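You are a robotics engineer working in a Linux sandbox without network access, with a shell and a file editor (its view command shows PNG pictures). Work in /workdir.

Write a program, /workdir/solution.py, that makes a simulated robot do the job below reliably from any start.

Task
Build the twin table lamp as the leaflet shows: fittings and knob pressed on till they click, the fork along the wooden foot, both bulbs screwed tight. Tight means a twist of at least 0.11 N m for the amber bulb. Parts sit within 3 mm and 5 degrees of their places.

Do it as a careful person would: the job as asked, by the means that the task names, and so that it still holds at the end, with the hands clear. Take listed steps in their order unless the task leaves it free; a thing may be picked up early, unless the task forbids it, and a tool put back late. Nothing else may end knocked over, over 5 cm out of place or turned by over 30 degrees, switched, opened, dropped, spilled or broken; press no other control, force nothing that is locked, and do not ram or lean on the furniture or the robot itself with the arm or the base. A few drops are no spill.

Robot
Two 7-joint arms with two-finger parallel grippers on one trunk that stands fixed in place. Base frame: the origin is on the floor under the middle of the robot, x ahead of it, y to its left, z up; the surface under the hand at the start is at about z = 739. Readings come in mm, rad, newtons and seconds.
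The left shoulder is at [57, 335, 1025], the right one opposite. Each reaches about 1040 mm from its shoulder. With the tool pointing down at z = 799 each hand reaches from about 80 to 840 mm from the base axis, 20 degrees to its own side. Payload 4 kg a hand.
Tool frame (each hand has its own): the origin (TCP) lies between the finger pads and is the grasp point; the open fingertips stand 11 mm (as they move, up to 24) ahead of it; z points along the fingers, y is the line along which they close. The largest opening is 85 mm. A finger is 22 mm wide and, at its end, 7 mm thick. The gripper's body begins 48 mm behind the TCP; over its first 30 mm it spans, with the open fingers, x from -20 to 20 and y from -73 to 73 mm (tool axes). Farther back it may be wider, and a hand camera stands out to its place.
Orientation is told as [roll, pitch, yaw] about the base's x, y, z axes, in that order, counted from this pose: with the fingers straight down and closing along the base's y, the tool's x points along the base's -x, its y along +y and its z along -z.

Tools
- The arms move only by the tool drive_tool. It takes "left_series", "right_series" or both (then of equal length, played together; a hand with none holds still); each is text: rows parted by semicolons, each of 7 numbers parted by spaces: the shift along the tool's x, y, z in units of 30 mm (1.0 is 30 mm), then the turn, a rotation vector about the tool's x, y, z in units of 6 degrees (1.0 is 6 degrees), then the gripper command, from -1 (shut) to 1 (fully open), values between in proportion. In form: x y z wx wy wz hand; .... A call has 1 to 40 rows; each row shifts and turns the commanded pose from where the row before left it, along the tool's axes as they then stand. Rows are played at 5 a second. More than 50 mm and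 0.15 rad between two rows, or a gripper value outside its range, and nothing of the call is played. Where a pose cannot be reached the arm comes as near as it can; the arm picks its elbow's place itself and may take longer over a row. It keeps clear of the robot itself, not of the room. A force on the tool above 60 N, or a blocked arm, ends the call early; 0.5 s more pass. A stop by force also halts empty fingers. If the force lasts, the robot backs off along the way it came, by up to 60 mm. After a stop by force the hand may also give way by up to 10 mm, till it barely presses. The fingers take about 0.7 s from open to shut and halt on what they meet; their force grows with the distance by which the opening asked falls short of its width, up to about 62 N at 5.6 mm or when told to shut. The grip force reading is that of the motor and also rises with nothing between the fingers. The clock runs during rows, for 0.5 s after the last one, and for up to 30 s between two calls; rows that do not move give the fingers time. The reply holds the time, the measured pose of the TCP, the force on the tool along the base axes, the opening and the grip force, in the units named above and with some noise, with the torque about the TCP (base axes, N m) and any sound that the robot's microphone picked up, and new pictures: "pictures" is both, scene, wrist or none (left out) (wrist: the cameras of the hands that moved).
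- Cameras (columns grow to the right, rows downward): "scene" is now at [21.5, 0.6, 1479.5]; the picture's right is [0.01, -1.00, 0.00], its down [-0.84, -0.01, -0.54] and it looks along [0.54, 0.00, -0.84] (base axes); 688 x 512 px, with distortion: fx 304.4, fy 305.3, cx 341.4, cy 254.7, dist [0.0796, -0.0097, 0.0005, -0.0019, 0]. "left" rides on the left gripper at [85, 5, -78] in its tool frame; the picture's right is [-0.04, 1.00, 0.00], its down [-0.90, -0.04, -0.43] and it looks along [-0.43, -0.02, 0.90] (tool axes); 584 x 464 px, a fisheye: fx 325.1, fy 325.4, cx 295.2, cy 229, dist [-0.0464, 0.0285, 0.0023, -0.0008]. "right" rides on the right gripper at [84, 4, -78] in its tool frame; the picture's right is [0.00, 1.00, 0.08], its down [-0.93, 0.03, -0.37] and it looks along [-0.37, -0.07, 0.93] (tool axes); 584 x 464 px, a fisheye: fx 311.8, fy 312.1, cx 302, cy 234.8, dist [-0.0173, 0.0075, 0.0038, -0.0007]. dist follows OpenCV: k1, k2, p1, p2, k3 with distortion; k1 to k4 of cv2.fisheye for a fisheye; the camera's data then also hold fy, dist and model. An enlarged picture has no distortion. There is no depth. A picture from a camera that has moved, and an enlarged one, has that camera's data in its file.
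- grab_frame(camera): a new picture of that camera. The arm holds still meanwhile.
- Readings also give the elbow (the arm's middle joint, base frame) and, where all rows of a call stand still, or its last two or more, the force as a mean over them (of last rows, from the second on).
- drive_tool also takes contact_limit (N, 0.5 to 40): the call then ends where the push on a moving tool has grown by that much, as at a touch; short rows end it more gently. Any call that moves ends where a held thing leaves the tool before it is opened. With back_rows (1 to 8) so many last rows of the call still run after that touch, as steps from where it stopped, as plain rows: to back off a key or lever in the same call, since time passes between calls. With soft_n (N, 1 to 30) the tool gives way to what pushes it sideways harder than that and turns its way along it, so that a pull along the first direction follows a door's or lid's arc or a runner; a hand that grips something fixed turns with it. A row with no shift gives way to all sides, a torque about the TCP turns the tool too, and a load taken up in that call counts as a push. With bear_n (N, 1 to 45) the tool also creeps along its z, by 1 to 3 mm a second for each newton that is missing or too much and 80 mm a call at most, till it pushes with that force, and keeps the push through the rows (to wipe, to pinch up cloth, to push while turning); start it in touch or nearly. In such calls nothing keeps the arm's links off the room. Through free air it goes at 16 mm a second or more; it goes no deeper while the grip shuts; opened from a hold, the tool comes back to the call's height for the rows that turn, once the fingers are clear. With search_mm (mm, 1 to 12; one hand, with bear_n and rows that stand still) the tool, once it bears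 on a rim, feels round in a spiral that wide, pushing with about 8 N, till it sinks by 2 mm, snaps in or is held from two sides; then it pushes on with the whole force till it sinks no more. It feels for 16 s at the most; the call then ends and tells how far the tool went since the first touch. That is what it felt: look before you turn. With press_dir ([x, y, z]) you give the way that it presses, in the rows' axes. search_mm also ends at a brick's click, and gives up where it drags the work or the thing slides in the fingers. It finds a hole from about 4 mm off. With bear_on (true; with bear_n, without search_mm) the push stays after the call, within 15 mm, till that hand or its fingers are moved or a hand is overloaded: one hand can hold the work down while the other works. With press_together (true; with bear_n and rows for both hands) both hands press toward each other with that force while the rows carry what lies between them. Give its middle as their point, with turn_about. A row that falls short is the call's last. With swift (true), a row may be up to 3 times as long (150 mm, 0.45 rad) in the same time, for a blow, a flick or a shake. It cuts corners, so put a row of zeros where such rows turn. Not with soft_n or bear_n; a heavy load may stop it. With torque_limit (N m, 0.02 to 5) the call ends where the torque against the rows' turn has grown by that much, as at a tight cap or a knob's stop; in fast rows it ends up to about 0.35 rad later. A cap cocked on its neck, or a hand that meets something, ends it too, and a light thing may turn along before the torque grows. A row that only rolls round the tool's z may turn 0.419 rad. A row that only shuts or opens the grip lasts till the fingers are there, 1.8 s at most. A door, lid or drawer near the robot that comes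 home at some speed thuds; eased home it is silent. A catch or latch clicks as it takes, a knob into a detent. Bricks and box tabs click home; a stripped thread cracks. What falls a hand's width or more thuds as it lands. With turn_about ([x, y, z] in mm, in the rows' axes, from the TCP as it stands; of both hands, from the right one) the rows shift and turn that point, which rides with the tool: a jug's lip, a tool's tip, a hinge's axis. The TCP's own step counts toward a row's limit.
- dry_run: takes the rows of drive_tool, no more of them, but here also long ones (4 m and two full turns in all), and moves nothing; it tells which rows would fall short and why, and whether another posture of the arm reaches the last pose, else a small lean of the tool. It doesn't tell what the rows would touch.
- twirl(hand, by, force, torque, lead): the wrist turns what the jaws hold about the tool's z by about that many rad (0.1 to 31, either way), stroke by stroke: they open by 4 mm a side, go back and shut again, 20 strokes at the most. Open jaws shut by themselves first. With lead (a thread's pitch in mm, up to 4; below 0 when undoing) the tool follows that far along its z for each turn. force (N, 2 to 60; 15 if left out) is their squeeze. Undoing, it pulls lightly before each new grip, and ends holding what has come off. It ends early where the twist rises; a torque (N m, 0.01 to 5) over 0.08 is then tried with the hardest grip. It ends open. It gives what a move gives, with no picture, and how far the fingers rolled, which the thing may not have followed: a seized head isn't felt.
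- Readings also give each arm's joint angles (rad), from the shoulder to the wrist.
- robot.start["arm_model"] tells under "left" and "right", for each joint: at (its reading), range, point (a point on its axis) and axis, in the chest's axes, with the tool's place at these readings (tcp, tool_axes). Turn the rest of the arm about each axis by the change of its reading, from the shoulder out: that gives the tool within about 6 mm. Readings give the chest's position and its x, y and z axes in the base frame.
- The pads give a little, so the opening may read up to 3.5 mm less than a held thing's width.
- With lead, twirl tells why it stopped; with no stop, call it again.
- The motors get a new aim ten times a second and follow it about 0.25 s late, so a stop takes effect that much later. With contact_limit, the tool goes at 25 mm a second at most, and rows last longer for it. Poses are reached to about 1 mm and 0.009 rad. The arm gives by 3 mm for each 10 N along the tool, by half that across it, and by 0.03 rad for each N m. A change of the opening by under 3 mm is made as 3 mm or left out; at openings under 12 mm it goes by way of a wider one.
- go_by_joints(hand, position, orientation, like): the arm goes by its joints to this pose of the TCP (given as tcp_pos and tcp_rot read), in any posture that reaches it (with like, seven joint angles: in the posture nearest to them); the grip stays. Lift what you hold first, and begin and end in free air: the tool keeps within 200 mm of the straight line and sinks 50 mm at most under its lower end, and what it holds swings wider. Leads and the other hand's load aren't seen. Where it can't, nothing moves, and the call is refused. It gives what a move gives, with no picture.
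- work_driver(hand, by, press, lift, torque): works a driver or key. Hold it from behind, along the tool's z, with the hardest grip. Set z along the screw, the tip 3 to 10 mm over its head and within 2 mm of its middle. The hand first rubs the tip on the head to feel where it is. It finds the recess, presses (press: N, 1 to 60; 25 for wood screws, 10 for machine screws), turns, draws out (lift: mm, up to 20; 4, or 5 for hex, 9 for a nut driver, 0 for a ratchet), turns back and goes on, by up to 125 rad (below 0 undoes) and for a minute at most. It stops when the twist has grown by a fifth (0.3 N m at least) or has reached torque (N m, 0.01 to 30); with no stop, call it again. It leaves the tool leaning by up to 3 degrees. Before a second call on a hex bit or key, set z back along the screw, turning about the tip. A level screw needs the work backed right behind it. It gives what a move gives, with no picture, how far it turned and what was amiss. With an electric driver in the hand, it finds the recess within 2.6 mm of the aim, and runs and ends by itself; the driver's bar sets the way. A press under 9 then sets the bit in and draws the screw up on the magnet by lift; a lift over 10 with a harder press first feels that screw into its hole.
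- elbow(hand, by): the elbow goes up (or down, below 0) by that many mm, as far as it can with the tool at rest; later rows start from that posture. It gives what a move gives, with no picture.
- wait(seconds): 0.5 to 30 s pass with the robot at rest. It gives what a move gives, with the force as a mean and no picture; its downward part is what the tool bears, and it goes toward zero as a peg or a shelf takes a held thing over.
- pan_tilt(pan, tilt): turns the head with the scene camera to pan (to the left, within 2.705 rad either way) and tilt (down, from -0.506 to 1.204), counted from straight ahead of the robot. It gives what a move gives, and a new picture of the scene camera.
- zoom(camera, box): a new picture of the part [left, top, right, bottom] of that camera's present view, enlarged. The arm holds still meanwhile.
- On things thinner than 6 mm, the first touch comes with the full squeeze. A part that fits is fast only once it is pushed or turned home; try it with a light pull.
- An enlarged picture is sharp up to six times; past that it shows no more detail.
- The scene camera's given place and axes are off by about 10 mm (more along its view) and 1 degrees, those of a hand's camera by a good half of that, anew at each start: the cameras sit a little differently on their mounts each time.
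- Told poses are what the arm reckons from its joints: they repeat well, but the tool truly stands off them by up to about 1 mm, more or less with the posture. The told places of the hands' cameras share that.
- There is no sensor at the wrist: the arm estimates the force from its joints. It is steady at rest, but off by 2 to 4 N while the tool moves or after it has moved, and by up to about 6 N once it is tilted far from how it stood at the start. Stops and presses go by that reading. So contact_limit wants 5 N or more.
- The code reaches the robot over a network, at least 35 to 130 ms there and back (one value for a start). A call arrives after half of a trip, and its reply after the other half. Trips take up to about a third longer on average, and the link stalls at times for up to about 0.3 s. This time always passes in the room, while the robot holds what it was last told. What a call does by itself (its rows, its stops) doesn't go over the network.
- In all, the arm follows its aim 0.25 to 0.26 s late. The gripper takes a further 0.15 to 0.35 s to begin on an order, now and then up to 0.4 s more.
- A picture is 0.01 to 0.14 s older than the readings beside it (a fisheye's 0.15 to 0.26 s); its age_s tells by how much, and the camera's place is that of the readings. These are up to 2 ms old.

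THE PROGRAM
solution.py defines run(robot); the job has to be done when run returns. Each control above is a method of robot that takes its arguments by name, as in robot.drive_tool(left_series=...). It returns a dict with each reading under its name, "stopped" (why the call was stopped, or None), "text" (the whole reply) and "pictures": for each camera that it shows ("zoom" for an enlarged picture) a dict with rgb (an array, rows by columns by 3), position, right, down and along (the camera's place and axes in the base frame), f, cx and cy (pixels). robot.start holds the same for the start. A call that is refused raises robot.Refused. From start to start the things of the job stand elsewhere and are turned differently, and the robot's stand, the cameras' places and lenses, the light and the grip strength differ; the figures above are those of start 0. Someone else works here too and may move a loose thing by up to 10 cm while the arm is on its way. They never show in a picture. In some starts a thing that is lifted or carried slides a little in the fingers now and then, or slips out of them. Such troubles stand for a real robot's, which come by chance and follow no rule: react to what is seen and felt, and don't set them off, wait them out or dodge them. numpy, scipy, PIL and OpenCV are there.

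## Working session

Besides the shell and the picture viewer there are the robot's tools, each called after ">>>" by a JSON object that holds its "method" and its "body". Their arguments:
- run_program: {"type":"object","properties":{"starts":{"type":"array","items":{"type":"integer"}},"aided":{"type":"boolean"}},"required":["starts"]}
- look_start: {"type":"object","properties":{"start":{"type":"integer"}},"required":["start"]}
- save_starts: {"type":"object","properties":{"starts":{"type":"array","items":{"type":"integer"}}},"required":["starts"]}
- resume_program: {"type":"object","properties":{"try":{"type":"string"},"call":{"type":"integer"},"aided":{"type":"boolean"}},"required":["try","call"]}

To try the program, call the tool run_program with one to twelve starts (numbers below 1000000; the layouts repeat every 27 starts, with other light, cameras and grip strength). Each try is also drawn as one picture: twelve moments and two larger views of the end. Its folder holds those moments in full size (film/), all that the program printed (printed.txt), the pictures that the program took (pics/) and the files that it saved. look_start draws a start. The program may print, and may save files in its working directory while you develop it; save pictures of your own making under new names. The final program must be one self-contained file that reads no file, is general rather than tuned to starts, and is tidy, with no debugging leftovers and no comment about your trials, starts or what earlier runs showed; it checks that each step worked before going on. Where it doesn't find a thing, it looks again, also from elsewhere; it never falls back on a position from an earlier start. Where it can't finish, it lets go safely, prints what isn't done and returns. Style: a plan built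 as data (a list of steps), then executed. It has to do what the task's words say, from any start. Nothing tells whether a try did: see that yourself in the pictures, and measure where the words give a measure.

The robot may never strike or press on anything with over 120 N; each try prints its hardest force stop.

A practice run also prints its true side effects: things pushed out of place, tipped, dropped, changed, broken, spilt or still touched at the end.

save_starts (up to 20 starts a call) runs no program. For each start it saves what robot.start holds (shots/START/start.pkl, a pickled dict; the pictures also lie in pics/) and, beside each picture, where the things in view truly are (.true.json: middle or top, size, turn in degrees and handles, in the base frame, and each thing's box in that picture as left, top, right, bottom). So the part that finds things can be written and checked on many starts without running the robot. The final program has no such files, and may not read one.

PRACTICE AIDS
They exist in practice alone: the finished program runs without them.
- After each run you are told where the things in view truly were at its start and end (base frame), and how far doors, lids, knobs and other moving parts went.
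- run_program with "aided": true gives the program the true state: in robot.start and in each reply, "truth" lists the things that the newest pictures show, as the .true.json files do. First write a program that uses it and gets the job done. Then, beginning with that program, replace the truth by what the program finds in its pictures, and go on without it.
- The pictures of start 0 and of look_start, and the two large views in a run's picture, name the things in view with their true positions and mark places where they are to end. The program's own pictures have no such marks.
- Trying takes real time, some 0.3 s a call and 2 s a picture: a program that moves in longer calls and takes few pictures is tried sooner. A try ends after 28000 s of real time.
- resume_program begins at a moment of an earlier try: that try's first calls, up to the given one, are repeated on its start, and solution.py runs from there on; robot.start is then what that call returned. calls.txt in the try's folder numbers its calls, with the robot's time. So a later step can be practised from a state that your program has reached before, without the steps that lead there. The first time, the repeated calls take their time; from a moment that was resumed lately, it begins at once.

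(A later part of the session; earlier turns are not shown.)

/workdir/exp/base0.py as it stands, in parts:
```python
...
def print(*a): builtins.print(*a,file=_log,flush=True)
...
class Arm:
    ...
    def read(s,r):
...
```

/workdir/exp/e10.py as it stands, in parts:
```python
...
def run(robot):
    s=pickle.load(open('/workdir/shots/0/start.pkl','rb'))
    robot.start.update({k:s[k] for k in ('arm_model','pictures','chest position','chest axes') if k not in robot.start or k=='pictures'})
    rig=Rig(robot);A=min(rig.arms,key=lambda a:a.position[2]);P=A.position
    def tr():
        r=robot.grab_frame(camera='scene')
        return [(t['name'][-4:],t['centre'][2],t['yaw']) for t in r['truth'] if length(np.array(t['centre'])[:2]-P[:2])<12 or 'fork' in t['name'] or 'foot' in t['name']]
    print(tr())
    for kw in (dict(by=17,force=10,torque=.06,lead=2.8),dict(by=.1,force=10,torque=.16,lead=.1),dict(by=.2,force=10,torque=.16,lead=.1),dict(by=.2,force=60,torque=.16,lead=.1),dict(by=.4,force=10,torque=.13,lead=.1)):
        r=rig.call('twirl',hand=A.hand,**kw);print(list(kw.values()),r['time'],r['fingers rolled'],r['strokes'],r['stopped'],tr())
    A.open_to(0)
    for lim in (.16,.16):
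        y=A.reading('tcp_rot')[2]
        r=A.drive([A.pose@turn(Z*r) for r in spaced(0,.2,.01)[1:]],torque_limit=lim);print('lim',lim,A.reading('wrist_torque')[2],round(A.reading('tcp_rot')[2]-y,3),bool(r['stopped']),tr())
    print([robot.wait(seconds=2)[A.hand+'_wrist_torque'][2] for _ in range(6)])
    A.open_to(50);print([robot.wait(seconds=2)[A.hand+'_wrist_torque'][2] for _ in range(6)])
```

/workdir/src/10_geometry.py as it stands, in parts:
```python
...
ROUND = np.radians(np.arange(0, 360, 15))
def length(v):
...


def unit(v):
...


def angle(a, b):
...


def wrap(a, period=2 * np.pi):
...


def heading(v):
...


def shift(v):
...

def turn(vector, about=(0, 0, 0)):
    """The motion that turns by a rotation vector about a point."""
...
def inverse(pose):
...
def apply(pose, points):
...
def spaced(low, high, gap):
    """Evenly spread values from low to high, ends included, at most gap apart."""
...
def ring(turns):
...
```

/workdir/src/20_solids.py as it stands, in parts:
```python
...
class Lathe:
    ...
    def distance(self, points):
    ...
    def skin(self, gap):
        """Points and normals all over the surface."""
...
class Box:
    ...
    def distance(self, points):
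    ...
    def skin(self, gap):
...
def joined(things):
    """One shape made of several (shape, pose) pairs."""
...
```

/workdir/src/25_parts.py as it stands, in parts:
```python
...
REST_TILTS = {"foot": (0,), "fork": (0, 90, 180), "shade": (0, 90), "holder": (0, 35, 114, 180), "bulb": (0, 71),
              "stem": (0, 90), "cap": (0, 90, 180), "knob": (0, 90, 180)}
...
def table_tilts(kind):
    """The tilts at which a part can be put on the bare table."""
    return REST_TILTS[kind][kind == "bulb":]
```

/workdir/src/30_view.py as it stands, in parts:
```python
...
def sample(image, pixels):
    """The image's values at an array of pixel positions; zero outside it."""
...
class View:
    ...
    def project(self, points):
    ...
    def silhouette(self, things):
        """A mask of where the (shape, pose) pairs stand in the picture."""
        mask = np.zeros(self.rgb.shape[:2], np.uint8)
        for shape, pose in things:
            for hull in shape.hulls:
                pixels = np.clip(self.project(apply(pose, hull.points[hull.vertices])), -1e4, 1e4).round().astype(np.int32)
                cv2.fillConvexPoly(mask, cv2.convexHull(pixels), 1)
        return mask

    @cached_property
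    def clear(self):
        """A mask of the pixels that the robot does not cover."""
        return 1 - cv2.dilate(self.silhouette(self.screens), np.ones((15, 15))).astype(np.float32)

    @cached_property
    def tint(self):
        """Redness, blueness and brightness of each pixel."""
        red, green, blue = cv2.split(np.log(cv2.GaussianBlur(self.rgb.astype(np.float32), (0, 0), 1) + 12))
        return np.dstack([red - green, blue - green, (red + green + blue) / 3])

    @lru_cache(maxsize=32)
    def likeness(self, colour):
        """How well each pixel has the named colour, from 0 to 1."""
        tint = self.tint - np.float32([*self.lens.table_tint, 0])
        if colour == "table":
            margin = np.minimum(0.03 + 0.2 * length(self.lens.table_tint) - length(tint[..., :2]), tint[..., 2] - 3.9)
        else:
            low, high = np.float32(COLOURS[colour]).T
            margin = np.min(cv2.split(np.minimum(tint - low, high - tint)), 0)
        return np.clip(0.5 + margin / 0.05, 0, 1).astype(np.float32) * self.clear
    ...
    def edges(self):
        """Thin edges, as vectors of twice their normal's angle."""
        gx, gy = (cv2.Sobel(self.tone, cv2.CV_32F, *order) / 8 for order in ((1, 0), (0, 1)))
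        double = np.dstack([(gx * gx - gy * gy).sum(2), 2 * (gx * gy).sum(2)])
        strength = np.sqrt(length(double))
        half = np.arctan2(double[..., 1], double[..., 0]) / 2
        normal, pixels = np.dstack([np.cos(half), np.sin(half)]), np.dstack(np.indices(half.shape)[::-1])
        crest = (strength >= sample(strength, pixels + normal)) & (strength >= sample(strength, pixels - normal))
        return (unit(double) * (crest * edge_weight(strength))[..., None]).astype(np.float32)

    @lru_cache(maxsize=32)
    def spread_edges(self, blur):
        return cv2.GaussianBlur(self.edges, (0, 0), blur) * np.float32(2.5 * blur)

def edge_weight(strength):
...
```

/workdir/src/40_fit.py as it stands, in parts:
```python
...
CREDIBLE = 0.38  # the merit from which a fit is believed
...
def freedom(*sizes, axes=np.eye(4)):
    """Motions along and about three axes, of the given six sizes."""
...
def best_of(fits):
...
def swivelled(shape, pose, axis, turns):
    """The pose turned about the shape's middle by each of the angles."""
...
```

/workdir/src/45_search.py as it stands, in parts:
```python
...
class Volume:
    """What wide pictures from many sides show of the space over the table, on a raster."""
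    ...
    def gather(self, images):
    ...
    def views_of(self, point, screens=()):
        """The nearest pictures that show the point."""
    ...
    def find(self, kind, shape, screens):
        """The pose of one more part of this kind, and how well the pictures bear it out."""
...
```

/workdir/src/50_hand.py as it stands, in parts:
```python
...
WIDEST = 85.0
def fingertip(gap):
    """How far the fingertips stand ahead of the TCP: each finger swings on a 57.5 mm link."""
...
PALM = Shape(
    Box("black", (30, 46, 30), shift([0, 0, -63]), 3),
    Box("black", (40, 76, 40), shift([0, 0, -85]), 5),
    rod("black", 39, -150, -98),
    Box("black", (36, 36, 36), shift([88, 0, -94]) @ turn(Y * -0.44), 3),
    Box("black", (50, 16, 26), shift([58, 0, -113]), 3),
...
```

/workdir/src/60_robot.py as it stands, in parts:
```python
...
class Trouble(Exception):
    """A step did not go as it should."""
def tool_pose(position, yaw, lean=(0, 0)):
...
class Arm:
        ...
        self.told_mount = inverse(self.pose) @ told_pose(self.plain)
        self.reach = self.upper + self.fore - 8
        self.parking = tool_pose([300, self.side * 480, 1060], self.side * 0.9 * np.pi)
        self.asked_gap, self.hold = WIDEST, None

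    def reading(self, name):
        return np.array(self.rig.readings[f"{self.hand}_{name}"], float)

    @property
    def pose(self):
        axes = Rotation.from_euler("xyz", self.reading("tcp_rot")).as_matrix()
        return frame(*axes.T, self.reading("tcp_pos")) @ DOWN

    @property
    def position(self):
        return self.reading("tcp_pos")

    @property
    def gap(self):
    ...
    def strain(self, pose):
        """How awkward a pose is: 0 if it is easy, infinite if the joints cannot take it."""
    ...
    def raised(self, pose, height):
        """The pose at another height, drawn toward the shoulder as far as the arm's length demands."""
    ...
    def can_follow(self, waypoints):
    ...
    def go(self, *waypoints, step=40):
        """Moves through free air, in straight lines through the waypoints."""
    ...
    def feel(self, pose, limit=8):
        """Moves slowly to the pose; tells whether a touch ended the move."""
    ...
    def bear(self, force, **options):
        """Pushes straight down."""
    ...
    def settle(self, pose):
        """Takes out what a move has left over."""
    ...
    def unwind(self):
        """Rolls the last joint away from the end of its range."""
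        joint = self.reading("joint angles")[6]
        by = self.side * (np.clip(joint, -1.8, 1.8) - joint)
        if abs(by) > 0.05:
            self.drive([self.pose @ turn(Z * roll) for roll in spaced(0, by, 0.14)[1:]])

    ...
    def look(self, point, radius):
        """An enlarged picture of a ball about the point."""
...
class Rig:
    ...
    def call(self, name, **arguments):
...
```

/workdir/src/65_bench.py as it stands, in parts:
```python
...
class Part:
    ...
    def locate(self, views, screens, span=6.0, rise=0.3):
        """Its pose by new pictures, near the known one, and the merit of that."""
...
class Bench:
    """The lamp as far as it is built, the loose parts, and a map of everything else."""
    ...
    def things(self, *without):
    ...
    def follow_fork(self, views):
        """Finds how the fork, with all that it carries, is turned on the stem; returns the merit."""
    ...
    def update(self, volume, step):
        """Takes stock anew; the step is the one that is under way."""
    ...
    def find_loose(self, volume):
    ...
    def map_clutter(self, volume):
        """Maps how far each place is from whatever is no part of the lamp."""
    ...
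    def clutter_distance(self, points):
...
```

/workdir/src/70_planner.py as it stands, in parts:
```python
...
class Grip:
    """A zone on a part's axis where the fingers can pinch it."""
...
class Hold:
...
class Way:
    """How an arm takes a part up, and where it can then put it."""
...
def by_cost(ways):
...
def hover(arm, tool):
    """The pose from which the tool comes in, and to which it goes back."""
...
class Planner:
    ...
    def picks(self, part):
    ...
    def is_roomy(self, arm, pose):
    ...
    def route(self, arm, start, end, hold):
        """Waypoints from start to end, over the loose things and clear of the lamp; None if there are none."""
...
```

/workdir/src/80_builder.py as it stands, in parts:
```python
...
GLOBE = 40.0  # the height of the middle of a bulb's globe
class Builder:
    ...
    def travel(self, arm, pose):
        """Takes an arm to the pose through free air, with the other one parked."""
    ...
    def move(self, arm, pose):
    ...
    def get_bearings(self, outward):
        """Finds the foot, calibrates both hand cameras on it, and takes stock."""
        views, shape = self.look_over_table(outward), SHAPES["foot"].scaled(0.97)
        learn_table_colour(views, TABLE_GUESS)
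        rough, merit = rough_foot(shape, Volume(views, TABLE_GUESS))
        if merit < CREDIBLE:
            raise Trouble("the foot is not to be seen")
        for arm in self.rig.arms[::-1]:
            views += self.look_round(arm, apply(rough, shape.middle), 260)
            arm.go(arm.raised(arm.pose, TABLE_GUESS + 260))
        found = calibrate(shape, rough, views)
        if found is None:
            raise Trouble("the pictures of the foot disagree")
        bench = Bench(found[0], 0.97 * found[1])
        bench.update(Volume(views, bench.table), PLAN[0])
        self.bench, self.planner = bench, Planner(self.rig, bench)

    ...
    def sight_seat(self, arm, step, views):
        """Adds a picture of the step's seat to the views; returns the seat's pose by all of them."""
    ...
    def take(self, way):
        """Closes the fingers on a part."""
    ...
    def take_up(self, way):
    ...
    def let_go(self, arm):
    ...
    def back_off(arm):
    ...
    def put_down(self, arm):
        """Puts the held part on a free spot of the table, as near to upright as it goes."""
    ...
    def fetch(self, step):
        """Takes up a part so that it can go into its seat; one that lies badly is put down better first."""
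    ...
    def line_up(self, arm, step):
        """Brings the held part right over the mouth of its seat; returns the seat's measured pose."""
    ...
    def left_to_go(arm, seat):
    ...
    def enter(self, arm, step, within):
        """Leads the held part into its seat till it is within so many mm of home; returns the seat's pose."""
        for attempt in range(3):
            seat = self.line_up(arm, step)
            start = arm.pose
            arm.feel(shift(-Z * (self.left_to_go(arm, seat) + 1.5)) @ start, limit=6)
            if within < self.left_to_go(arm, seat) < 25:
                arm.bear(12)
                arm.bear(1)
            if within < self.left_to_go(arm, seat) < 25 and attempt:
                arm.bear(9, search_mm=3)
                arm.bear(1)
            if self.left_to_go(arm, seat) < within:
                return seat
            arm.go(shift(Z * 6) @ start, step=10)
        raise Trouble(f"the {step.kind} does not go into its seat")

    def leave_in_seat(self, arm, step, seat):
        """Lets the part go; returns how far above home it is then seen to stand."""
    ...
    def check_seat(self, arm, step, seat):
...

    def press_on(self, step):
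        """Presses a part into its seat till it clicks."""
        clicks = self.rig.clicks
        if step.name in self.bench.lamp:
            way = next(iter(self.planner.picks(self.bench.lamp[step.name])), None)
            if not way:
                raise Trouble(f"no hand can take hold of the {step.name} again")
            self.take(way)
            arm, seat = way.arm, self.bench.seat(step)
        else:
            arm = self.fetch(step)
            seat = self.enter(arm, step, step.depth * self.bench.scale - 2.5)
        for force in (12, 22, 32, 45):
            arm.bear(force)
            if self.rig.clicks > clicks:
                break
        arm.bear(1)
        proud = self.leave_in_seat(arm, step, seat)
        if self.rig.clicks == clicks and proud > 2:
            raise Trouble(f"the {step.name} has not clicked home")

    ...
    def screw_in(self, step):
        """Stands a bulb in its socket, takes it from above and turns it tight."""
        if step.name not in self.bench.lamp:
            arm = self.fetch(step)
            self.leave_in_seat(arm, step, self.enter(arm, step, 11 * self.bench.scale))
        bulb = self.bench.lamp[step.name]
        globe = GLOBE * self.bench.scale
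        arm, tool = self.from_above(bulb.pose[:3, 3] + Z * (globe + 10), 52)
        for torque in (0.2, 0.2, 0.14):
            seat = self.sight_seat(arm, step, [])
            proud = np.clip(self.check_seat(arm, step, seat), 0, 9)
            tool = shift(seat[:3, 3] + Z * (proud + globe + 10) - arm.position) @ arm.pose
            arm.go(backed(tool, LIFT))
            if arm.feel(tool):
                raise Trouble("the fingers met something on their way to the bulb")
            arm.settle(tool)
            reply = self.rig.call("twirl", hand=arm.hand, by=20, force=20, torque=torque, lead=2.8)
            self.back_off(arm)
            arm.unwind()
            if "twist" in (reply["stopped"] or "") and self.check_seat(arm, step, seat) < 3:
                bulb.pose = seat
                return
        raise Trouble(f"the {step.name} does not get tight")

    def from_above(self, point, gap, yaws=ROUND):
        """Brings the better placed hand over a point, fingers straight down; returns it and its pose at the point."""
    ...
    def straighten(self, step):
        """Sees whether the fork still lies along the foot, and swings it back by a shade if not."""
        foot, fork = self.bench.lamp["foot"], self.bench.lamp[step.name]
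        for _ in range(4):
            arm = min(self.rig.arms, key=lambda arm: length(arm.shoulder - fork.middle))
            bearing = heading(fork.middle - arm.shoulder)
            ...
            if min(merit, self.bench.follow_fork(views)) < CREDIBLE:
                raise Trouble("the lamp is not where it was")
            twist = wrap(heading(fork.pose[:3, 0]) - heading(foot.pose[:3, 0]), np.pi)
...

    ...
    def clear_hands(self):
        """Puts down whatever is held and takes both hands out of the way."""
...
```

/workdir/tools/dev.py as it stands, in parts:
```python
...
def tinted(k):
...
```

>>> {"method": "resume_program", "body": {"try": "015_start33", "call": 247, "aided": true}}

```text
start 33: the program ran to its end; ended at 834 s after 29 calls; force stops 0; side effects: none; picture: runs/018_start33/film.png
truly, at the start (base frame, mm): wooden lamp foot middle [597.0, 17.0, 767.0], turned -91.0 degrees; drilled pipe shade middle [660.0, 168.0, 773.0], turned 96.0 degrees; drilled pipe shade middle [763.0, 199.0, 773.0], turned 47.0 degrees; black dimmer knob middle [734.0, -77.0, 749.0], turned 139.0 degrees; white stem pipe middle [467.0, 147.0, 778.0], turned -131.0 degrees; grey pipe fork middle [745.0, 79.0, 785.0], turned 151.0 degrees; red end cap middle [630.0, 276.0, 750.0], turned -141.0 degrees; black lamp holder middle [456.0, 64.0, 763.0], turned 180.0 degrees; amber bulb middle [411.0, -11.0, 754.0], turned 162.0 degrees; black lamp holder middle [601.0, -280.0, 763.0], turned -39.0 degrees; amber bulb middle [741.0, -241.0, 754.0], turned 6.0 degrees; four-hole block middle [591.0, -174.0, 750.0], turned -92.0 degrees; blue gland nut middle [530.0, 289.0, 764.0], turned -60.0 degrees; white cable gland middle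 [572.0, 314.0, 760.0], turned -60.0 degrees; drilled parts block middle [572.0, 314.0, 752.0], turned -60.0 degrees; opal bulb middle [616.0, 340.0, 771.0], turned -60.0 degrees
truly, at the end (base frame, mm): wooden lamp foot middle [608.0, 18.0, 767.0], turned -106.0 degrees; drilled pipe shade middle [660.0, 168.0, 773.0], turned 96.0 degrees; drilled pipe shade middle [763.0, 199.0, 773.0], turned 47.0 degrees; black dimmer knob middle [569.0, -27.0, 782.0], turned 139.0 degrees; white stem pipe middle [619.0, 15.0, 813.0], turned -145.0 degrees; grey pipe fork middle [619.0, 15.0, 863.0], turned 74.0 degrees; red end cap middle [619.0, 15.0, 888.0], turned -20.0 degrees; black lamp holder middle [604.0, -41.0, 905.0], turned 142.0 degrees; amber bulb middle [604.0, -42.0, 940.0], turned -144.0 degrees; black lamp holder middle [635.0, 71.0, 905.0], turned -9.0 degrees; amber bulb middle [741.0, -241.0, 754.0], turned 6.0 degrees; four-hole block middle [591.0, -174.0, 750.0], turned -92.0 degrees; peg block middle [736.0, 58.0, 759.0], turned -89.0 degrees; table lamp leaflet middle [887.0, -68.0, 864.0], turned -88.0 degrees; blue gland nut middle [530.0, 289.0, 764.0], turned -60.0 degrees; white cable gland middle [572.0, 314.0, 760.0], turned -60.0 degrees
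[('foot', 767.0, -91.0), ('fork', 863.0, 89.0), ('lder', 905.0, 164.0), ('bulb', 945.0, -63.0)]
[17, 10, 0.06, 2.8] 749.9 13.247 7 the twist at the wrist rose to the torque asked for [('foot', 767.0, -91.0), ('fork', 863.0, 89.0), ('lder', 905.0, 164.0), ('bulb', 940.0, -108.0)]
[0.1, 10, 0.16, 0.1] 755.3 0.105 1 None [('foot', 767.0, -91.0), ('fork', 863.0, 89.0), ('lder', 905.0, 164.0), ('bulb', 940.0, -114.0)]
[0.2, 10, 0.16, 0.1] 768.5 0.017 2 the twist at the wrist rose to the torque asked for [('foot', 767.0, -97.0), ('fork', 863.0, 83.0), ('lder', 905.0, 158.0), ('bulb', 940.0, -125.0)]
[0.2, 60, 0.16, 0.1] 782.8 0.017 2 the twist at the wrist rose to the torque asked for [('foot', 767.0, -101.0), ('fork', 863.0, 79.0), ('lder', 905.0, 150.0), ('bulb', 940.0, -132.0)]
[0.4, 10, 0.13, 0.1] 795.6 0.017 2 the twist at the wrist rose to the torque asked for [('foot', 767.0, -104.0), ('fork', 863.0, 76.0), ('lder', 905.0, 144.0), ('bulb', 940.0, -141.0)]
lim 0.16 0.01 -0.03 True [('foot', 767.0, -105.0), ('fork', 863.0, 75.0), ('lder', 905.0, 143.0), ('bulb', 940.0, -142.0)]
lim 0.16 0.07 -0.019 True [('foot', 767.0, -106.0), ('fork', 863.0, 74.0), ('lder', 905.0, 142.0), ('bulb', 940.0, -144.0)]
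[0.05, 0.03, 0.04, 0.02, 0.04, 0.01]
[0.0, 0.02, 0.01, -0.01, 0.01, 0.01]
```

```bash
cd /workdir && for s in 27 28 29 32 33; do echo == $s; grep -E "^way|^STEP" runs/015_start$s/log.txt | awk '/^STEP/{n=$3" "$4} /^way/{print n, $0}' | sed 's/ call//; s/ width//; s/way //' | cut -c1-100; grep dry_run runs/015_start$s/log.txt | grep -v 'every row' | sed 's/.*(row [0-9]*: //; s/; short.*//' | sort | uniq -c; done
```

```text
== 27
knob 197 right cost 1.5 26 lean 8 8 [696.7 -44.6 768.4] [408.3 93.9 802.2]
stem 370 left cost 0.3 18 lean 0 0 [510.8 229.9 815.6] [346.1 78.9 851. ]
fork 138 left cost 4.2 19 lean 15 15 [738.6 99.3 831.2] [342.4 81.2 903.5]
cap 177 left cost 0.7 25 lean 0 0 [654.9 144.7 766.8] [345.5 78.9 904.8]
first holder 230 right cost 0.8 26 lean 8 8 [738.5 -169. 790.4] [382.5 120.9 932.4]
second holder 21 left cost 1.5 26 lean 15 -20 [484. -158.3 790.1] [311.1 31.6 933.5]
first bulb 171 right cost 4.3 34 lean 30 -41 [610.9 -243.3 768.7] [392.2 117.2 959.6]
== 28
knob 104 left cost 0.9 27 lean 0 0 [615.9 239.8 770.5] [582.1 -36.8 804.8]
stem 350 left cost 0.3 19 lean 0 0 [625.9 108.6 820.7] [520.5 -8. 856.5]
fork 213 left cost 3.9 19 lean 8 8 [701.5 25. 830.6] [521.4 -6.7 911.2]
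cap 89 left cost 2.8 26 lean 22 22 [797.2 52.2 771.7] [515.2 -6.3 914.6]
first holder 623 left cost 0.4 27 lean 0 0 [498.4 -132.1 793.2] [579.8 2. 940.3]
second holder 321 right cost 0.3 27 lean 0 0 [502.5 -253.9 793.2] [461.7 -17.5 940.3]
first bulb 139 right cost 3.8 35 lean 30 -41 [706.5 -334.9 772.4] [573. 9. 970.4]
second bulb 42 right cost 13.0 35 lean 0 71 [760. -220.2 774.4] [469. -28.6 964.4]
first shade 404 left cost 0.8 54 lean 8 8 [607.8 163.9 810.2] [578.4 3.1 974.1]
second shade 117 left cost 1.4 54 lean 8 8 [765.7 222.8 810.2] [461.2 -15.8 974.1]
== 29
knob 266 right cost 0.8 27 lean 0 0 [520. -300.5 761. ] [574.6 -49.8 794.8]
stem 465 right cost 0.3 19 lean 0 0 [478.5 117.5 810.3] [609.7 7.1 845.7]
fork 115 left cost 5.1 19 lean 23 23 [773.8 61.1 825.6] [605.9 4.4 899.2]
cap 50 left cost 1.1 26 lean -8 -8 [628.4 209.4 761.8] [610.9 8.8 902.2]
first holder 787 right cost 0.4 27 lean 0 0 [527.5 -167.4 783.3] [613.6 -51.9 927.7]
second holder 411 left cost 0.3 27 lean 0 0 [472. -27. 783.3] [607.3 65.6 927.7]
first bulb 40 None
first bulb 0 None
first bulb 40 right cost 2.0 34 lean -15 -15 [784.2 -241.6 764.2] [361.9 99.7 764.2]
first bulb 161 left cost 4.6 34 lean 23 -48 [357.3 91.7 763.6] [604. -55.2 955.6]
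second bulb 0 None
second bulb 0 None
second bulb 0 None
second bulb 0 None
== 32
knob 213 left cost 0.8 26 lean 0 0 [591.6 250.3 763.7] [562.8 84.8 797.1]
stem 400 left cost 0.3 19 lean 0 0 [642.8 45.7 812.8] [519.6 34.1 847.8]
fork 158 left cost 4.2 19 lean 15 15 [750.4 92.4 828.3] [520.5 38.4 902.1]
== 33
knob 148 right cost 1.9 26 lean 8 8 [733.3 -77.2 769.6] [569.5 -38. 802.4]
stem 458 left cost 0.3 18 lean 0 0 [467.8 146.8 816.7] [609.3 16.4 851.1]
fork 127 left cost 4.6 19 lean 15 15 [740.8 77.1 826.8] [606. 18.4 904. ]
cap 83 left cost 1.2 25 lean -8 -8 [631.6 274.5 769.2] [611.7 17.5 906.5]
first holder 701 right cost 0.5 26 lean 0 0 [456.3 63.5 790.2] [610. -42.2 931.6]
second holder 261 right cost 1.6 26 lean 8 8 [599.7 -280.3 791.5] [610.8 72.4 932.9]
first bulb 242 right cost 3.9 34 lean 37 -33 [424.8 -26.6 768.8] [611.1 -50. 961.2]
second bulb 62 right cost 7.7 34 lean 45 -36 [730.5 -256.8 767.6] [612.5 65.1 960.8]
second bulb 212 left cost 4.6 34 lean 30 -41 [424.5 -16.9 769.9] [659.3 72.2 960. ]
```

View /workdir/runs/015_start29/film.png

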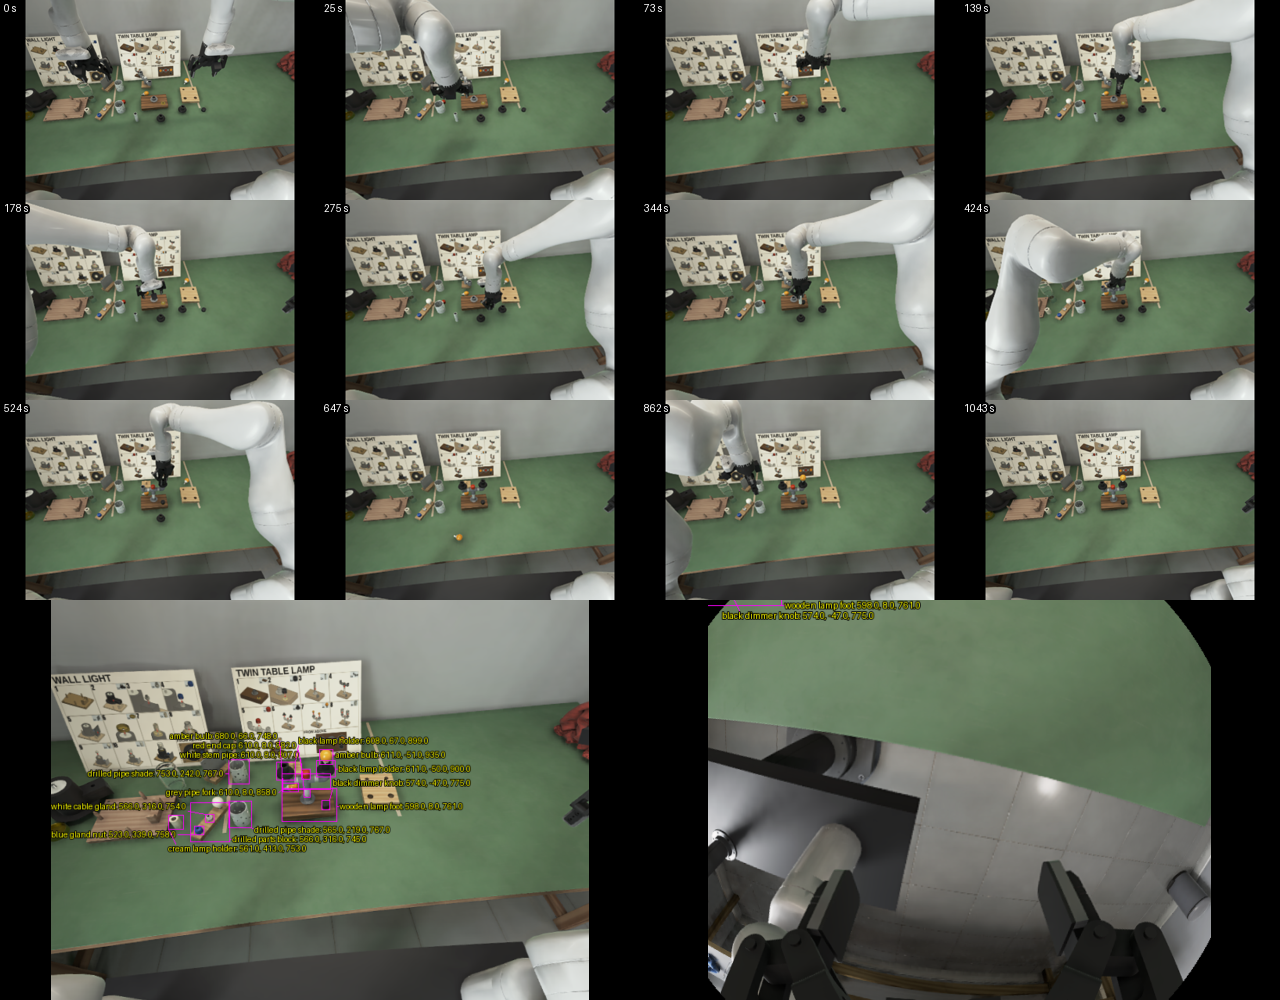

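```bash
cd /workdir
python - <<'EOF'
def sub(p,*pairs):
    s=open(p).read()
    for a,b in pairs:
        assert s.count(a)==1,(p,a,s.count(a))
        s=s.replace(a,b)
    open(p,'w').write(s)
open('tools/sub.py','w').write('''def sub(p,*pairs):
    s=open(p).read()
    for a,b in pairs:
        if isinstance(a,tuple):
            assert s.count(a[0])==1,(p,a[0],s.count(a[0]));i=s.index(a[0]);j=s.index(a[1],i+1) if a[1] else len(s);s=s[:i]+b+s[j:];continue
        assert s.count(a)==1,(p,a,s.count(a))
        s=s.replace(a,b)
    open(p,'w').write(s)
''')
exec(open('tools/sub.py').read())
sub('src/25_parts.py',('''    return REST_TILTS[kind][kind == "bulb":]''','''    return [tilt for tilt in REST_TILTS[kind] if tilt or kind != "bulb"]'''))
sub('src/30_view.py',
('''        return 1 - cv2.dilate(self.silhouette(self.screens), np.ones((15, 15))).astype(np.float32)

    @cached_property
    def tint''','''        return 1 - cv2.dilate(self.silhouette(self.screens), np.ones((15, 15)))

    @property
    @lru_cache(maxsize=1)
    def tint'''),
('''    @lru_cache(maxsize=32)
    def likeness''','''    @lru_cache(maxsize=16)
    def likeness'''),
('''    @cached_property
    def tone''','''    @property
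    @lru_cache(maxsize=8)
    def tone'''),
('''        return (unit(double) * (crest * edge_weight(strength))[..., None]).astype(np.float32)

    @lru_cache(maxsize=32)
    def spread_edges(self, blur):
        return cv2.GaussianBlur(self.edges, (0, 0), blur) * np.float32(2.5 * blur)''','''        return np.round(100 * unit(double) * (crest * edge_weight(strength))[..., None]).astype(np.int8)

    @lru_cache(maxsize=12)
    def spread_edges(self, blur):
        return cv2.GaussianBlur(self.edges * np.float32(0.025 * blur), (0, 0), blur)'''),
('''"""Thin edges, as vectors of twice their normal's angle."""''','''"""Thin edges, as vectors of twice their normal's angle, up to 100 long."""'))
sub('src/45_search.py',('self.gather([view.clear for view in views])','self.gather(np.float32(view.clear) for view in views)'),
('self.gather([view.likeness(colour) for view in self.views])','self.gather(view.likeness(colour) for view in self.views)'))
sub('src/60_robot.py',
('tool_pose([300, self.side * 480, 1060], self.side * 0.9 * np.pi)','tool_pose([470, self.side * 560, 1020], self.side * np.pi)'),
('''        forearm = unit(span - out * along - unit(Z - out * out[2]) * np.sqrt(self.upper ** 2 - along ** 2))
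''','''        elbow = out * along + unit(Z - out * out[2]) * np.sqrt(self.upper ** 2 - along ** 2)
        forearm = unit(span - elbow)
'''),
('''        if roll > 2.6 or angle(forearm, pose[:3, 2]) > 1.95:''','''        if roll > 2.6 or angle(forearm, pose[:3, 2]) > 1.95 or elbow[:2] @ unit(span[:2]) < 25:'''),
('''    def open_to(self, gap):''','''    def untwist(self):
        """Goes back to the elbow-up posture if the shoulder or the wrist has flipped over."""
        joints = self.reading("joint angles")
        if max(abs(joints[[0, 2, 4]])) > 1.5 or min(joints[[1, 5]]) < 0:
            self.rig.call("go_by_joints", hand=self.hand, position=self.position.tolist(),
                          orientation=self.reading("tcp_rot").tolist(), like=[-0.5 * self.side, 0.4, 0, 1.4, 0, 1.3, 0])

    def twirl(self, by, torque):
        """Screws in what lies between the fingers; returns how far they rolled and whether the torque was reached."""
        reply = self.rig.call("twirl", hand=self.hand, by=by, force=10, torque=torque, lead=2.8)
        return reply["fingers rolled"], "twist" in (reply["stopped"] or "")

    def open_to(self, gap):'''))
sub('src/65_bench.py',
(('    def follow_fork(self, views):','    @staticmethod'),'''    @property
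    def crown(self):
        """The fork and all that it carries."""
        return [part for name, part in self.lamp.items() if name not in ("foot", "knob", "stem")]

    def follow(self, parts, pivots, views, screens=()):
        """Finds how a group of parts has turned about one of the pivots; returns the merit."""
        anchor = parts[0].pose
        group = joined((part.shape, inverse(anchor) @ part.pose) for part in parts)
        guesses = [turn(Z * by, pivot.middle) @ anchor for pivot in pivots for by in spaced(-0.6, 0.6, 0.06)]
        pose, merit = locate(group, guesses, views, freedom(3, 3, 0, 0, 0, 0.1), screens, span=9)
        if merit > CREDIBLE:
            self.move(parts, pose @ inverse(anchor))
        return merit

    def follow_lamp(self, views):
        """Finds how fork and foot have turned about the stem or a holder; tells whether both were found."""
        crown, stem = self.crown, self.lamp["stem"]
        base = [part for part in self.lamp.values() if part not in crown]
        merit = self.follow(crown, [stem, *(part for part in crown if part.kind == "holder")], views)
        self.move(base, shift((self.lamp["fork"].pose - stem.pose)[:3, 3] * [1, 1, 0]))
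        return min(merit, self.follow(base, [stem], views, self.things(*base))) > CREDIBLE

    def find_lamp(self, volume):
        """Looks for the lamp where it was, and else all over the table."""
        foot = self.lamp["foot"]

        def fit(pose):
            motion, moved = pose @ inverse(foot.pose), Part("foot", foot.shape, pose)
            screens = [(shape, motion @ at) for shape, at in self.things(foot, *self.loose)]
            return moved.locate(volume.views_of(moved.middle + 20 * Z), screens)

        pose, merit = fit(foot.pose)
        if merit < 0.5:
            found, _ = volume.find("foot", foot.shape, [])
            guesses = [] if found is None else swivelled(foot.shape, found, Z, (0, np.pi))
            pose, merit = best_of([(pose, merit), *map(fit, guesses)])
        if merit < CREDIBLE:
            raise Trouble("the foot is not to be seen")
        self.move(self.lamp.values(), shift(Z * (self.table - pose[2, 3])) @ pose @ inverse(foot.pose))
        if self.crown:
            self.follow(self.crown, [self.lamp["stem"]], volume.views_of(self.lamp["fork"].middle))

'''),
(('''        foot = self.lamp["foot"]
        pose, merit = foot.locate(''','        if step.onto:'),'        self.find_lamp(volume)\n'),
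('''    def free_spots(self, part):''','''    def room(self, points, *without):
        """How far the points lie from the clutter and from all parts but the given ones."""
        return np.min([self.clutter_distance(points),
                       *(shape.distance(apply(inverse(pose), points)) for shape, pose in self.things(*without))], 0)

    def better_stand(self, crowded):
        """A short, free slide that takes the lamp away from the crowded parts and toward the robot, or None."""
        points = np.vstack([apply(part.pose, part.shape.skin(7)[0]) for part in self.lamp.values()])
        options = [(None, -np.inf)]
        for slide in 45 * ring(ROUND):
            now, *later = (self.room(points + share * slide, *self.lamp.values()).min() for share in (0, 0.3, 0.6, 1))
            if min(later) > min(now - 1, 10):
                gaps = [length((points + slide - part.middle)[:, :2]).min() for part in crowded]
                far = length((self.lamp["foot"].middle + slide)[:2] - HANDY)
                options.append((slide, min(gaps, default=0) - far / 3))
        return best_of(options)[0]

    def free_spots(self, part):'''),
('''        room = np.min([self.clutter_distance(spots),
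                       *(shape.distance(apply(inverse(pose), spots)) for shape, pose in self.things(part))], 0)
''','''        room = self.room(spots, part)
'''),
('[420, 0]','HANDY'),
('''@dataclass(eq=False)
class Part:''','''HANDY = np.array([440, 0])  # where both arms reach best


@dataclass(eq=False)
class Part:'''))
sub('src/70_planner.py',
('''    "stem": [Grip(19.8, 56, (60, 75))],''','''    "stem": [Grip(19.8, 56, (60, 75)), Grip(19.8, 22, (33, 38), cost=3)],'''),
('[(PALM, other.parking) for other','[(PALM, other.pose) for other'),
('''    def holds(self, part):''','''    def holds(self, part, leans):'''),
('np.radians(np.arange(-60, 61, 7.5))):','np.radians(leans)):'),
(('    def picks(self, part):','            if part.shape.distance'),'''    def picks(self, part, leans=np.arange(-60, 61, 7.5)):
        ways = []
        for cost, hold, tool in self.holds(part, leans):
'''),
('''    def placings(self''','''    def from_above(self, part, height, width, leans=(0,)):
        """Ways of bringing the TCP to a height on the part's axis, fingers down, best first."""
        ways = []
        for arm, yaw, lean in itertools.product(self.rig.arms, ROUND, leans):
            tool = tool_pose(part.pose[:3, 3] + Z * height, yaw, lean * np.cross(unit(part.middle - arm.shoulder), Z))
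            hold = Hold(part, inverse(tool) @ part.pose, width)
            ways.append(Way(10 * lean + self.cost(arm, hold, tool, 0), arm, hold, tool))
        return by_cost(ways)

    def first_feasible(self, ways):
        """The first of the ways whose pick the robot can get to, or None."""
        for way in ways[:30]:
            there = self.route(way.arm, way.arm.pose, hover(way.arm, way.pick), None)
            if there and way.arm.can_follow([*there, way.pick]):
                return way
        return None

    def placings(self'''))
sub('src/80_builder.py',
('STATIONS = [(410, 320, 0.3),','STATIONS = [(440, 320, 0.1),'),
('''GLOBE = 40.0  # the height of the middle of a bulb's globe
''','''GLOBE = 40.0   # the height of the middle of a bulb's globe
THREAD = 13.5  # how far a bulb turns till it is home
SNUG, TIGHT = 0.06, 0.16  # twists in N m; the job asks for 0.11
'''),
('''            self.move(arm, arm.parking)
''','''            self.move(arm, arm.parking)
            arm.untwist()
'''),
('''            if not self.planner or np.isfinite(arm.strain(pose)) and self.planner.is_roomy(arm, pose):''','''            if np.isfinite(arm.strain(pose)) and (not self.planner or self.planner.is_roomy(arm, pose)):'''),
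('''    def mouth(self, step):''','''    def sight_lamp(self):
        """Measures from above how foot and fork stand."""
        middle = self.bench.lamp["fork"].middle
        arm = min(self.rig.arms, key=lambda arm: abs(length(arm.shoulder - middle) - 580))
        bearing = heading(middle - arm.shoulder)
        turned = tool_pose([0, 0, 0], bearing + np.pi, -0.4 * ring(np.array(bearing + np.pi / 2)))
        arm.asked_gap = WIDEST
        self.travel(arm, arm.raised(shift(middle - apply(turned @ arm.mount, Z * 290)) @ turned, middle[2] + 185))
        if not self.bench.follow_lamp([arm.look(middle, 170)]):
            raise Trouble("the lamp is not where it was")

    def mouth(self, step):'''),
('''    def seated_poses(self''','''    def slide_lamp(self, crowded=()):
        """Slides the lamp by its stem to where the hands have more room and reach."""
        self.clear_hands()
        slide = self.bench.better_stand(crowded)
        way = "stem" in self.bench.lamp and self.planner.first_feasible(
            self.planner.picks(self.bench.lamp["stem"], np.arange(-75, 76, 7.5)))
        if slide is None or not way:
            raise Trouble("the lamp stands badly and cannot be moved")
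        self.take(way)
        start = way.arm.position
        way.arm.feel(shift(slide) @ way.arm.pose, limit=25)
        self.bench.move(self.bench.lamp.values(), shift((way.arm.position - start) * [1, 1, 0]))
        self.let_go(way.arm)
        if self.bench.crown:
            self.sight_lamp()

    def seated_poses(self'''),
('''            if not way:
                break
            self.take_up(way)
            self.put_down(way.arm)
''','''            if way:
                self.take_up(way)
                self.put_down(way.arm)
            else:
                self.slide_lamp(parts)
'''),
(('    def enter(self','    def leave_in_seat'),'''    def enter(self, arm, step, within):
        """Leads the held part into its seat till it is within so many mm of home; returns the seat's pose."""
        for _ in range(3):
            seat = self.line_up(arm, step)
            start = arm.pose
            arm.feel(shift(-Z * (self.left_to_go(arm, seat) + 1.5)) @ start, limit=6)
            for force, options in ((20 if step.action == "press_on" else 9, {}), (9, {"search_mm": 3})):
                if within < self.left_to_go(arm, seat) < 25:
                    arm.bear(force, **options)
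                    arm.bear(1)
            if self.left_to_go(arm, seat) < within:
                return seat
            arm.go(shift(Z * 6) @ start, step=10)
        raise Trouble(f"the {step.kind} does not go into its seat")

'''),
(('    def press_on(self','    def set_on'),'''    def press(self, arm, forces):
        """Pushes down harder and harder till there is a click, then eases off."""
        for force in forces:
            if not self.rig.clicked:
                arm.bear(force)
        arm.bear(1)

    def press_on(self, step):
        """Presses a part into its seat till it clicks: as it is held, and if need be with the shut fingertips."""
        if step.name not in self.bench.lamp:
            arm = self.fetch(step)
            self.rig.clicked = False
            seat = self.enter(arm, step, step.depth * self.bench.scale - 3)
            self.press(arm, (14, 22))
            self.leave_in_seat(arm, step, seat)
        if not self.rig.clicked:
            self.press_with_fingertips(step)
        if not self.rig.clicked:
            raise Trouble(f"the {step.name} has not clicked home")

    def press_with_fingertips(self, step):
        part = self.bench.lamp[step.name]
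        self.clear_hands()
        way = self.planner.first_feasible(
            self.planner.from_above(part, 2 * part.shape.middle[2] + fingertip(0), 0, (0, 0.15, 0.3)))
        if not way:
            raise Trouble(f"no hand can press on the {step.name}")
        arm, arm.asked_gap = way.arm, 0
        if not self.come_down(way, step, 6):
            raise Trouble(f"the fingers did not meet the {step.name}")
        self.press(arm, (25, 35, 45, 45))
        self.back_off(arm)

    def come_down(self, way, step, beyond=0):
        """Lowers a hand on to a part that stands in its seat; tells whether it touched something."""
        arm, hold = way.arm, way.hold
        self.travel(arm, hover(arm, way.pick))
        seat = self.sight_seat(arm, step, [])
        proud = np.clip(self.check_seat(arm, step, seat), 0, step.depth)
        tool = shift(seat[:3, 3] - hold.part.pose[:3, 3] + Z * proud) @ way.pick
        arm.go(shift(Z * 20) @ tool)
        arm.settle(shift(Z * 20) @ tool)
        return arm.feel(shift(-Z * beyond) @ tool)

'''),
(('    def screw_in(self','    # ---- the whole job'),'''    def screw_in(self, step):
        """Stands a bulb in its socket and turns it tight; if the holder turns along, the other hand steadies it."""
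        if not self.ways_to_turn(step):
            self.slide_lamp()
        if step.name not in self.bench.lamp:
            arm = self.fetch(step)
            self.rolled = 0.0
            self.leave_in_seat(arm, step, self.enter(arm, step, 11 * self.bench.scale))
        tight = self.turn_bulb(step, self.ways_to_turn(step), 0.4)
        self.sight_lamp()
        if not tight:
            ways = self.ways_to_turn(step)
            holds = self.planner.picks(self.bench.lamp[step.onto], (-90, 90))
            steadying = self.planner.first_feasible([hold for hold in holds if {way.arm for way in ways} - {hold.arm}])
            if not steadying:
                raise Trouble(f"no hand can steady the {step.onto}")
            self.take(steadying)
            tight = self.turn_bulb(step, [way for way in ways if way.arm is not steadying.arm], THREAD)
            self.clear_hands()
            self.sight_lamp()
        if not tight:
            raise Trouble(f"the {step.name} does not get tight")

    def ways_to_turn(self, step):
        self.clear_hands()
        bulb = self.bench.lamp.get(step.name) or Part(step.kind, self.bench.shapes[step.kind], self.bench.seat(step))
        return self.planner.from_above(bulb, GLOBE * self.bench.scale + 10, 40)

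    def turn_bulb(self, step, ways, further):
        """Runs a bulb down till it is snug and turns on, at most that much further; tells whether it got tight."""
        way = self.planner.first_feasible(ways)
        if not way:
            raise Trouble(f"no hand can turn the {step.name}")
        arm, arm.asked_gap = way.arm, way.hold.opening
        if self.come_down(way, step):
            raise Trouble(f"the fingers met something on their way to the {step.name}")
        if self.rolled < THREAD - 2:
            self.rolled += arm.twirl(THREAD + 2, SNUG)[0]
        rolled, tight = arm.twirl(further, TIGHT)
        self.rolled += rolled
        way.hold.part.pose = self.bench.seat(step)
        self.back_off(arm)
        arm.unwind()
        return tight and self.rolled > THREAD - 2

    def straighten(self, step):
        """Sees whether the fork still lies along the foot, and swings it back by a shade if not."""
        foot, fork = self.bench.lamp["foot"], self.bench.lamp[step.name]
        for _ in range(4):
            self.sight_lamp()
            twist = wrap(heading(fork.pose[:3, 0]) - heading(foot.pose[:3, 0]), np.pi)
            if abs(twist) < np.radians(1.5):
                return
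            self.clear_hands()
            shades = [part for part in self.bench.crown if part.kind == "shade"]
            way = self.planner.first_feasible(by_cost(sum(map(self.planner.picks, shades), [])))
            if not way:
                break
            self.take(way)
            way.arm.feel(turn(Z * -twist, fork.pose[:3, 3]) @ way.arm.pose, limit=25)
            self.let_go(way.arm)
        raise Trouble("the fork does not lie along the foot")

'''))
EOF
```

```text
  File "<stdin>", line 344
    '''))
    ^
SyntaxError: unterminated triple-quoted string literal (detected at line 344)
```

```bash
cd /tmp/bash_jobs.$UID; ls -t | head -3; for d in $(ls -t | head -3); do ls $d; done
```

```text
2113e9a80cb5
pid
stderr
stdout
waiter
```

```bash
cd /workdir && cat > exp/mem2.py <<'EOF'
exec(open('/workdir/tools/dev.py').read())
import tracemalloc,collections,inspect
V,T,foot,S=tinted(2)
tracemalloc.start();P=collections.defaultdict(int);TT=collections.defaultdict(float)
def wrapf(c,n):
    f=getattr(c,n) if c else globals()[n]
    def g(*a,**k):
        b=tracemalloc.get_traced_memory()[0];tracemalloc.reset_peak();t=time.time();r=f(*a,**k)
        if inspect.isgenerator(r): r=list(r)
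        P[n]=max(P[n],(tracemalloc.get_traced_memory()[1]-b)>>20);TT[n]+=time.time()-t;return r
    setattr(c,n,g) if c else globals().update({n:g})
for c,n in((Volume,'hunches'),(Volume,'gather'),(Shape,'encloses'),(Shape,'exact_distance'),(None,'best_shift'),(None,'refine'),(None,'colour_match'),(Bench,'map_clutter')): wrapf(c,n)
B=Bench(foot,.95);vol=Volume(V,B.table);B.find_loose(vol);B.map_clutter(vol)
print(dict(P),{k:round(v) for k,v in TT.items()},tracemalloc.get_traced_memory()[0]>>20)
for s in tracemalloc.take_snapshot().statistics('lineno')[:8]: print(s)
EOF
OMP_NUM_THREADS=1 python exp/mem2.py
```

```text
{'gather': 50, 'exact_distance': 101, 'encloses': 10, 'hunches': 232, 'best_shift': 89, 'refine': 8, 'colour_match': 15, 'map_clutter': 155} {'gather': 3, 'exact_distance': 1, 'encloses': 0, 'hunches': 21, 'best_shift': 17, 'refine': 10, 'colour_match': 2, 'map_clutter': 0} 195
/workdir/src/45_search.py:21: size=37.3 MiB, count=12, average=3179 KiB
/workdir/src/30_view.py:122: size=31.2 MiB, count=24, average=1332 KiB
/workdir/src/30_view.py:107: size=31.2 MiB, count=16, average=1998 KiB
/workdir/src/30_view.py:101: size=20.8 MiB, count=33, average=646 KiB
/workdir/src/30_view.py:118: size=16.9 MiB, count=53, average=327 KiB
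/workdir/src/65_bench.py:135: size=12.4 MiB, count=2, average=6358 KiB
```

```bash
cd /workdir && python tools/sub.py <<'EOF'
@@@ src/45_search.py
<<<<
        scores = np.zeros((len(cells), len(turns)))
====
        scores, places = np.zeros((len(cells), len(turns)), np.float32), cells @ strides[1:]
>>>>
<<<<
                column += weight * shares.ravel()[(cells @ strides[1:])[:, None] + offsets].mean(1)
====
                column += weight * sum(shares.ravel()[offset:].take(places) for offset in offsets) / len(offsets)
>>>>
@@@ src/40_fit.py
<<<<
            edges = sample(view.spread_edges(blur), view.project(points + shifts[:, None]))
            total += np.minimum((edges * np.column_stack([b * b - a * a, -2 * a * b])).sum(2), 1).sum(1)
====
            middle = points.mean(0)
            slides = np.float32(view.project(middle + shifts) - view.project(middle))
            edges = sample(view.spread_edges(blur), np.float32(view.project(points)) + slides[:, None])
            total += np.minimum(edges[..., 0] * (b * b - a * a) - edges[..., 1] * (2 * a * b), 1).sum(1)
>>>>
EOF
git -C /workdir status >/dev/null 2>&1 || echo nogit; cat exp/det1.py
```

```text
nogit
exec(open('/workdir/tools/dev.py').read())
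DEBUG=len(sys.argv)==2
for k in map(int,sys.argv[1:]):
    V,T,foot,s=calibrated(k);t0=time.time();S={n:v.scaled(s) for n,v in SHAPES.items()}
    G=grid(spaced(280,760,15),spaced(-450,450,15),[foot[2,3]])
    for L in {v.lens for v in V}:
        L.table_tint=np.median(np.vstack([sample(v.tint,v.project(G[in_sight(G,v,[])])) for v in V if v.lens is L]),0)[:2]
    vol=Volume(V,foot[2,3]);scr=[];line=[]
    for kind,n in [('foot',1),('fork',1),('shade',2),('holder',2),('bulb',2),('stem',1),('cap',1),('knob',1)]+[(q,-1) for q in list(REST_TILTS)[1:]]:
        for i in range(abs(n)):
            p,m=vol.find(kind,S[kind],scr)
            if n<0: line.append(f'{m:.2f}');continue
            c=apply(p,S[kind].middle);t=min([t for t in T if KIND.get(t['name'])==kind],key=lambda t:length(c-t['centre']))
            e=length(c-t['centre']);dt=abs(np.degrees(angle(p[:3,2],Z))-t['tilt'])
            line.append(f"{kind[:3]} {m:.2f}/{e:.1f}"+(f' BAD{c}{dt:.0f}' if e>5 or dt>5 else ''));scr.append((S[kind],p))
    print(k,*line,round(time.time()-t0),flush=True)
```

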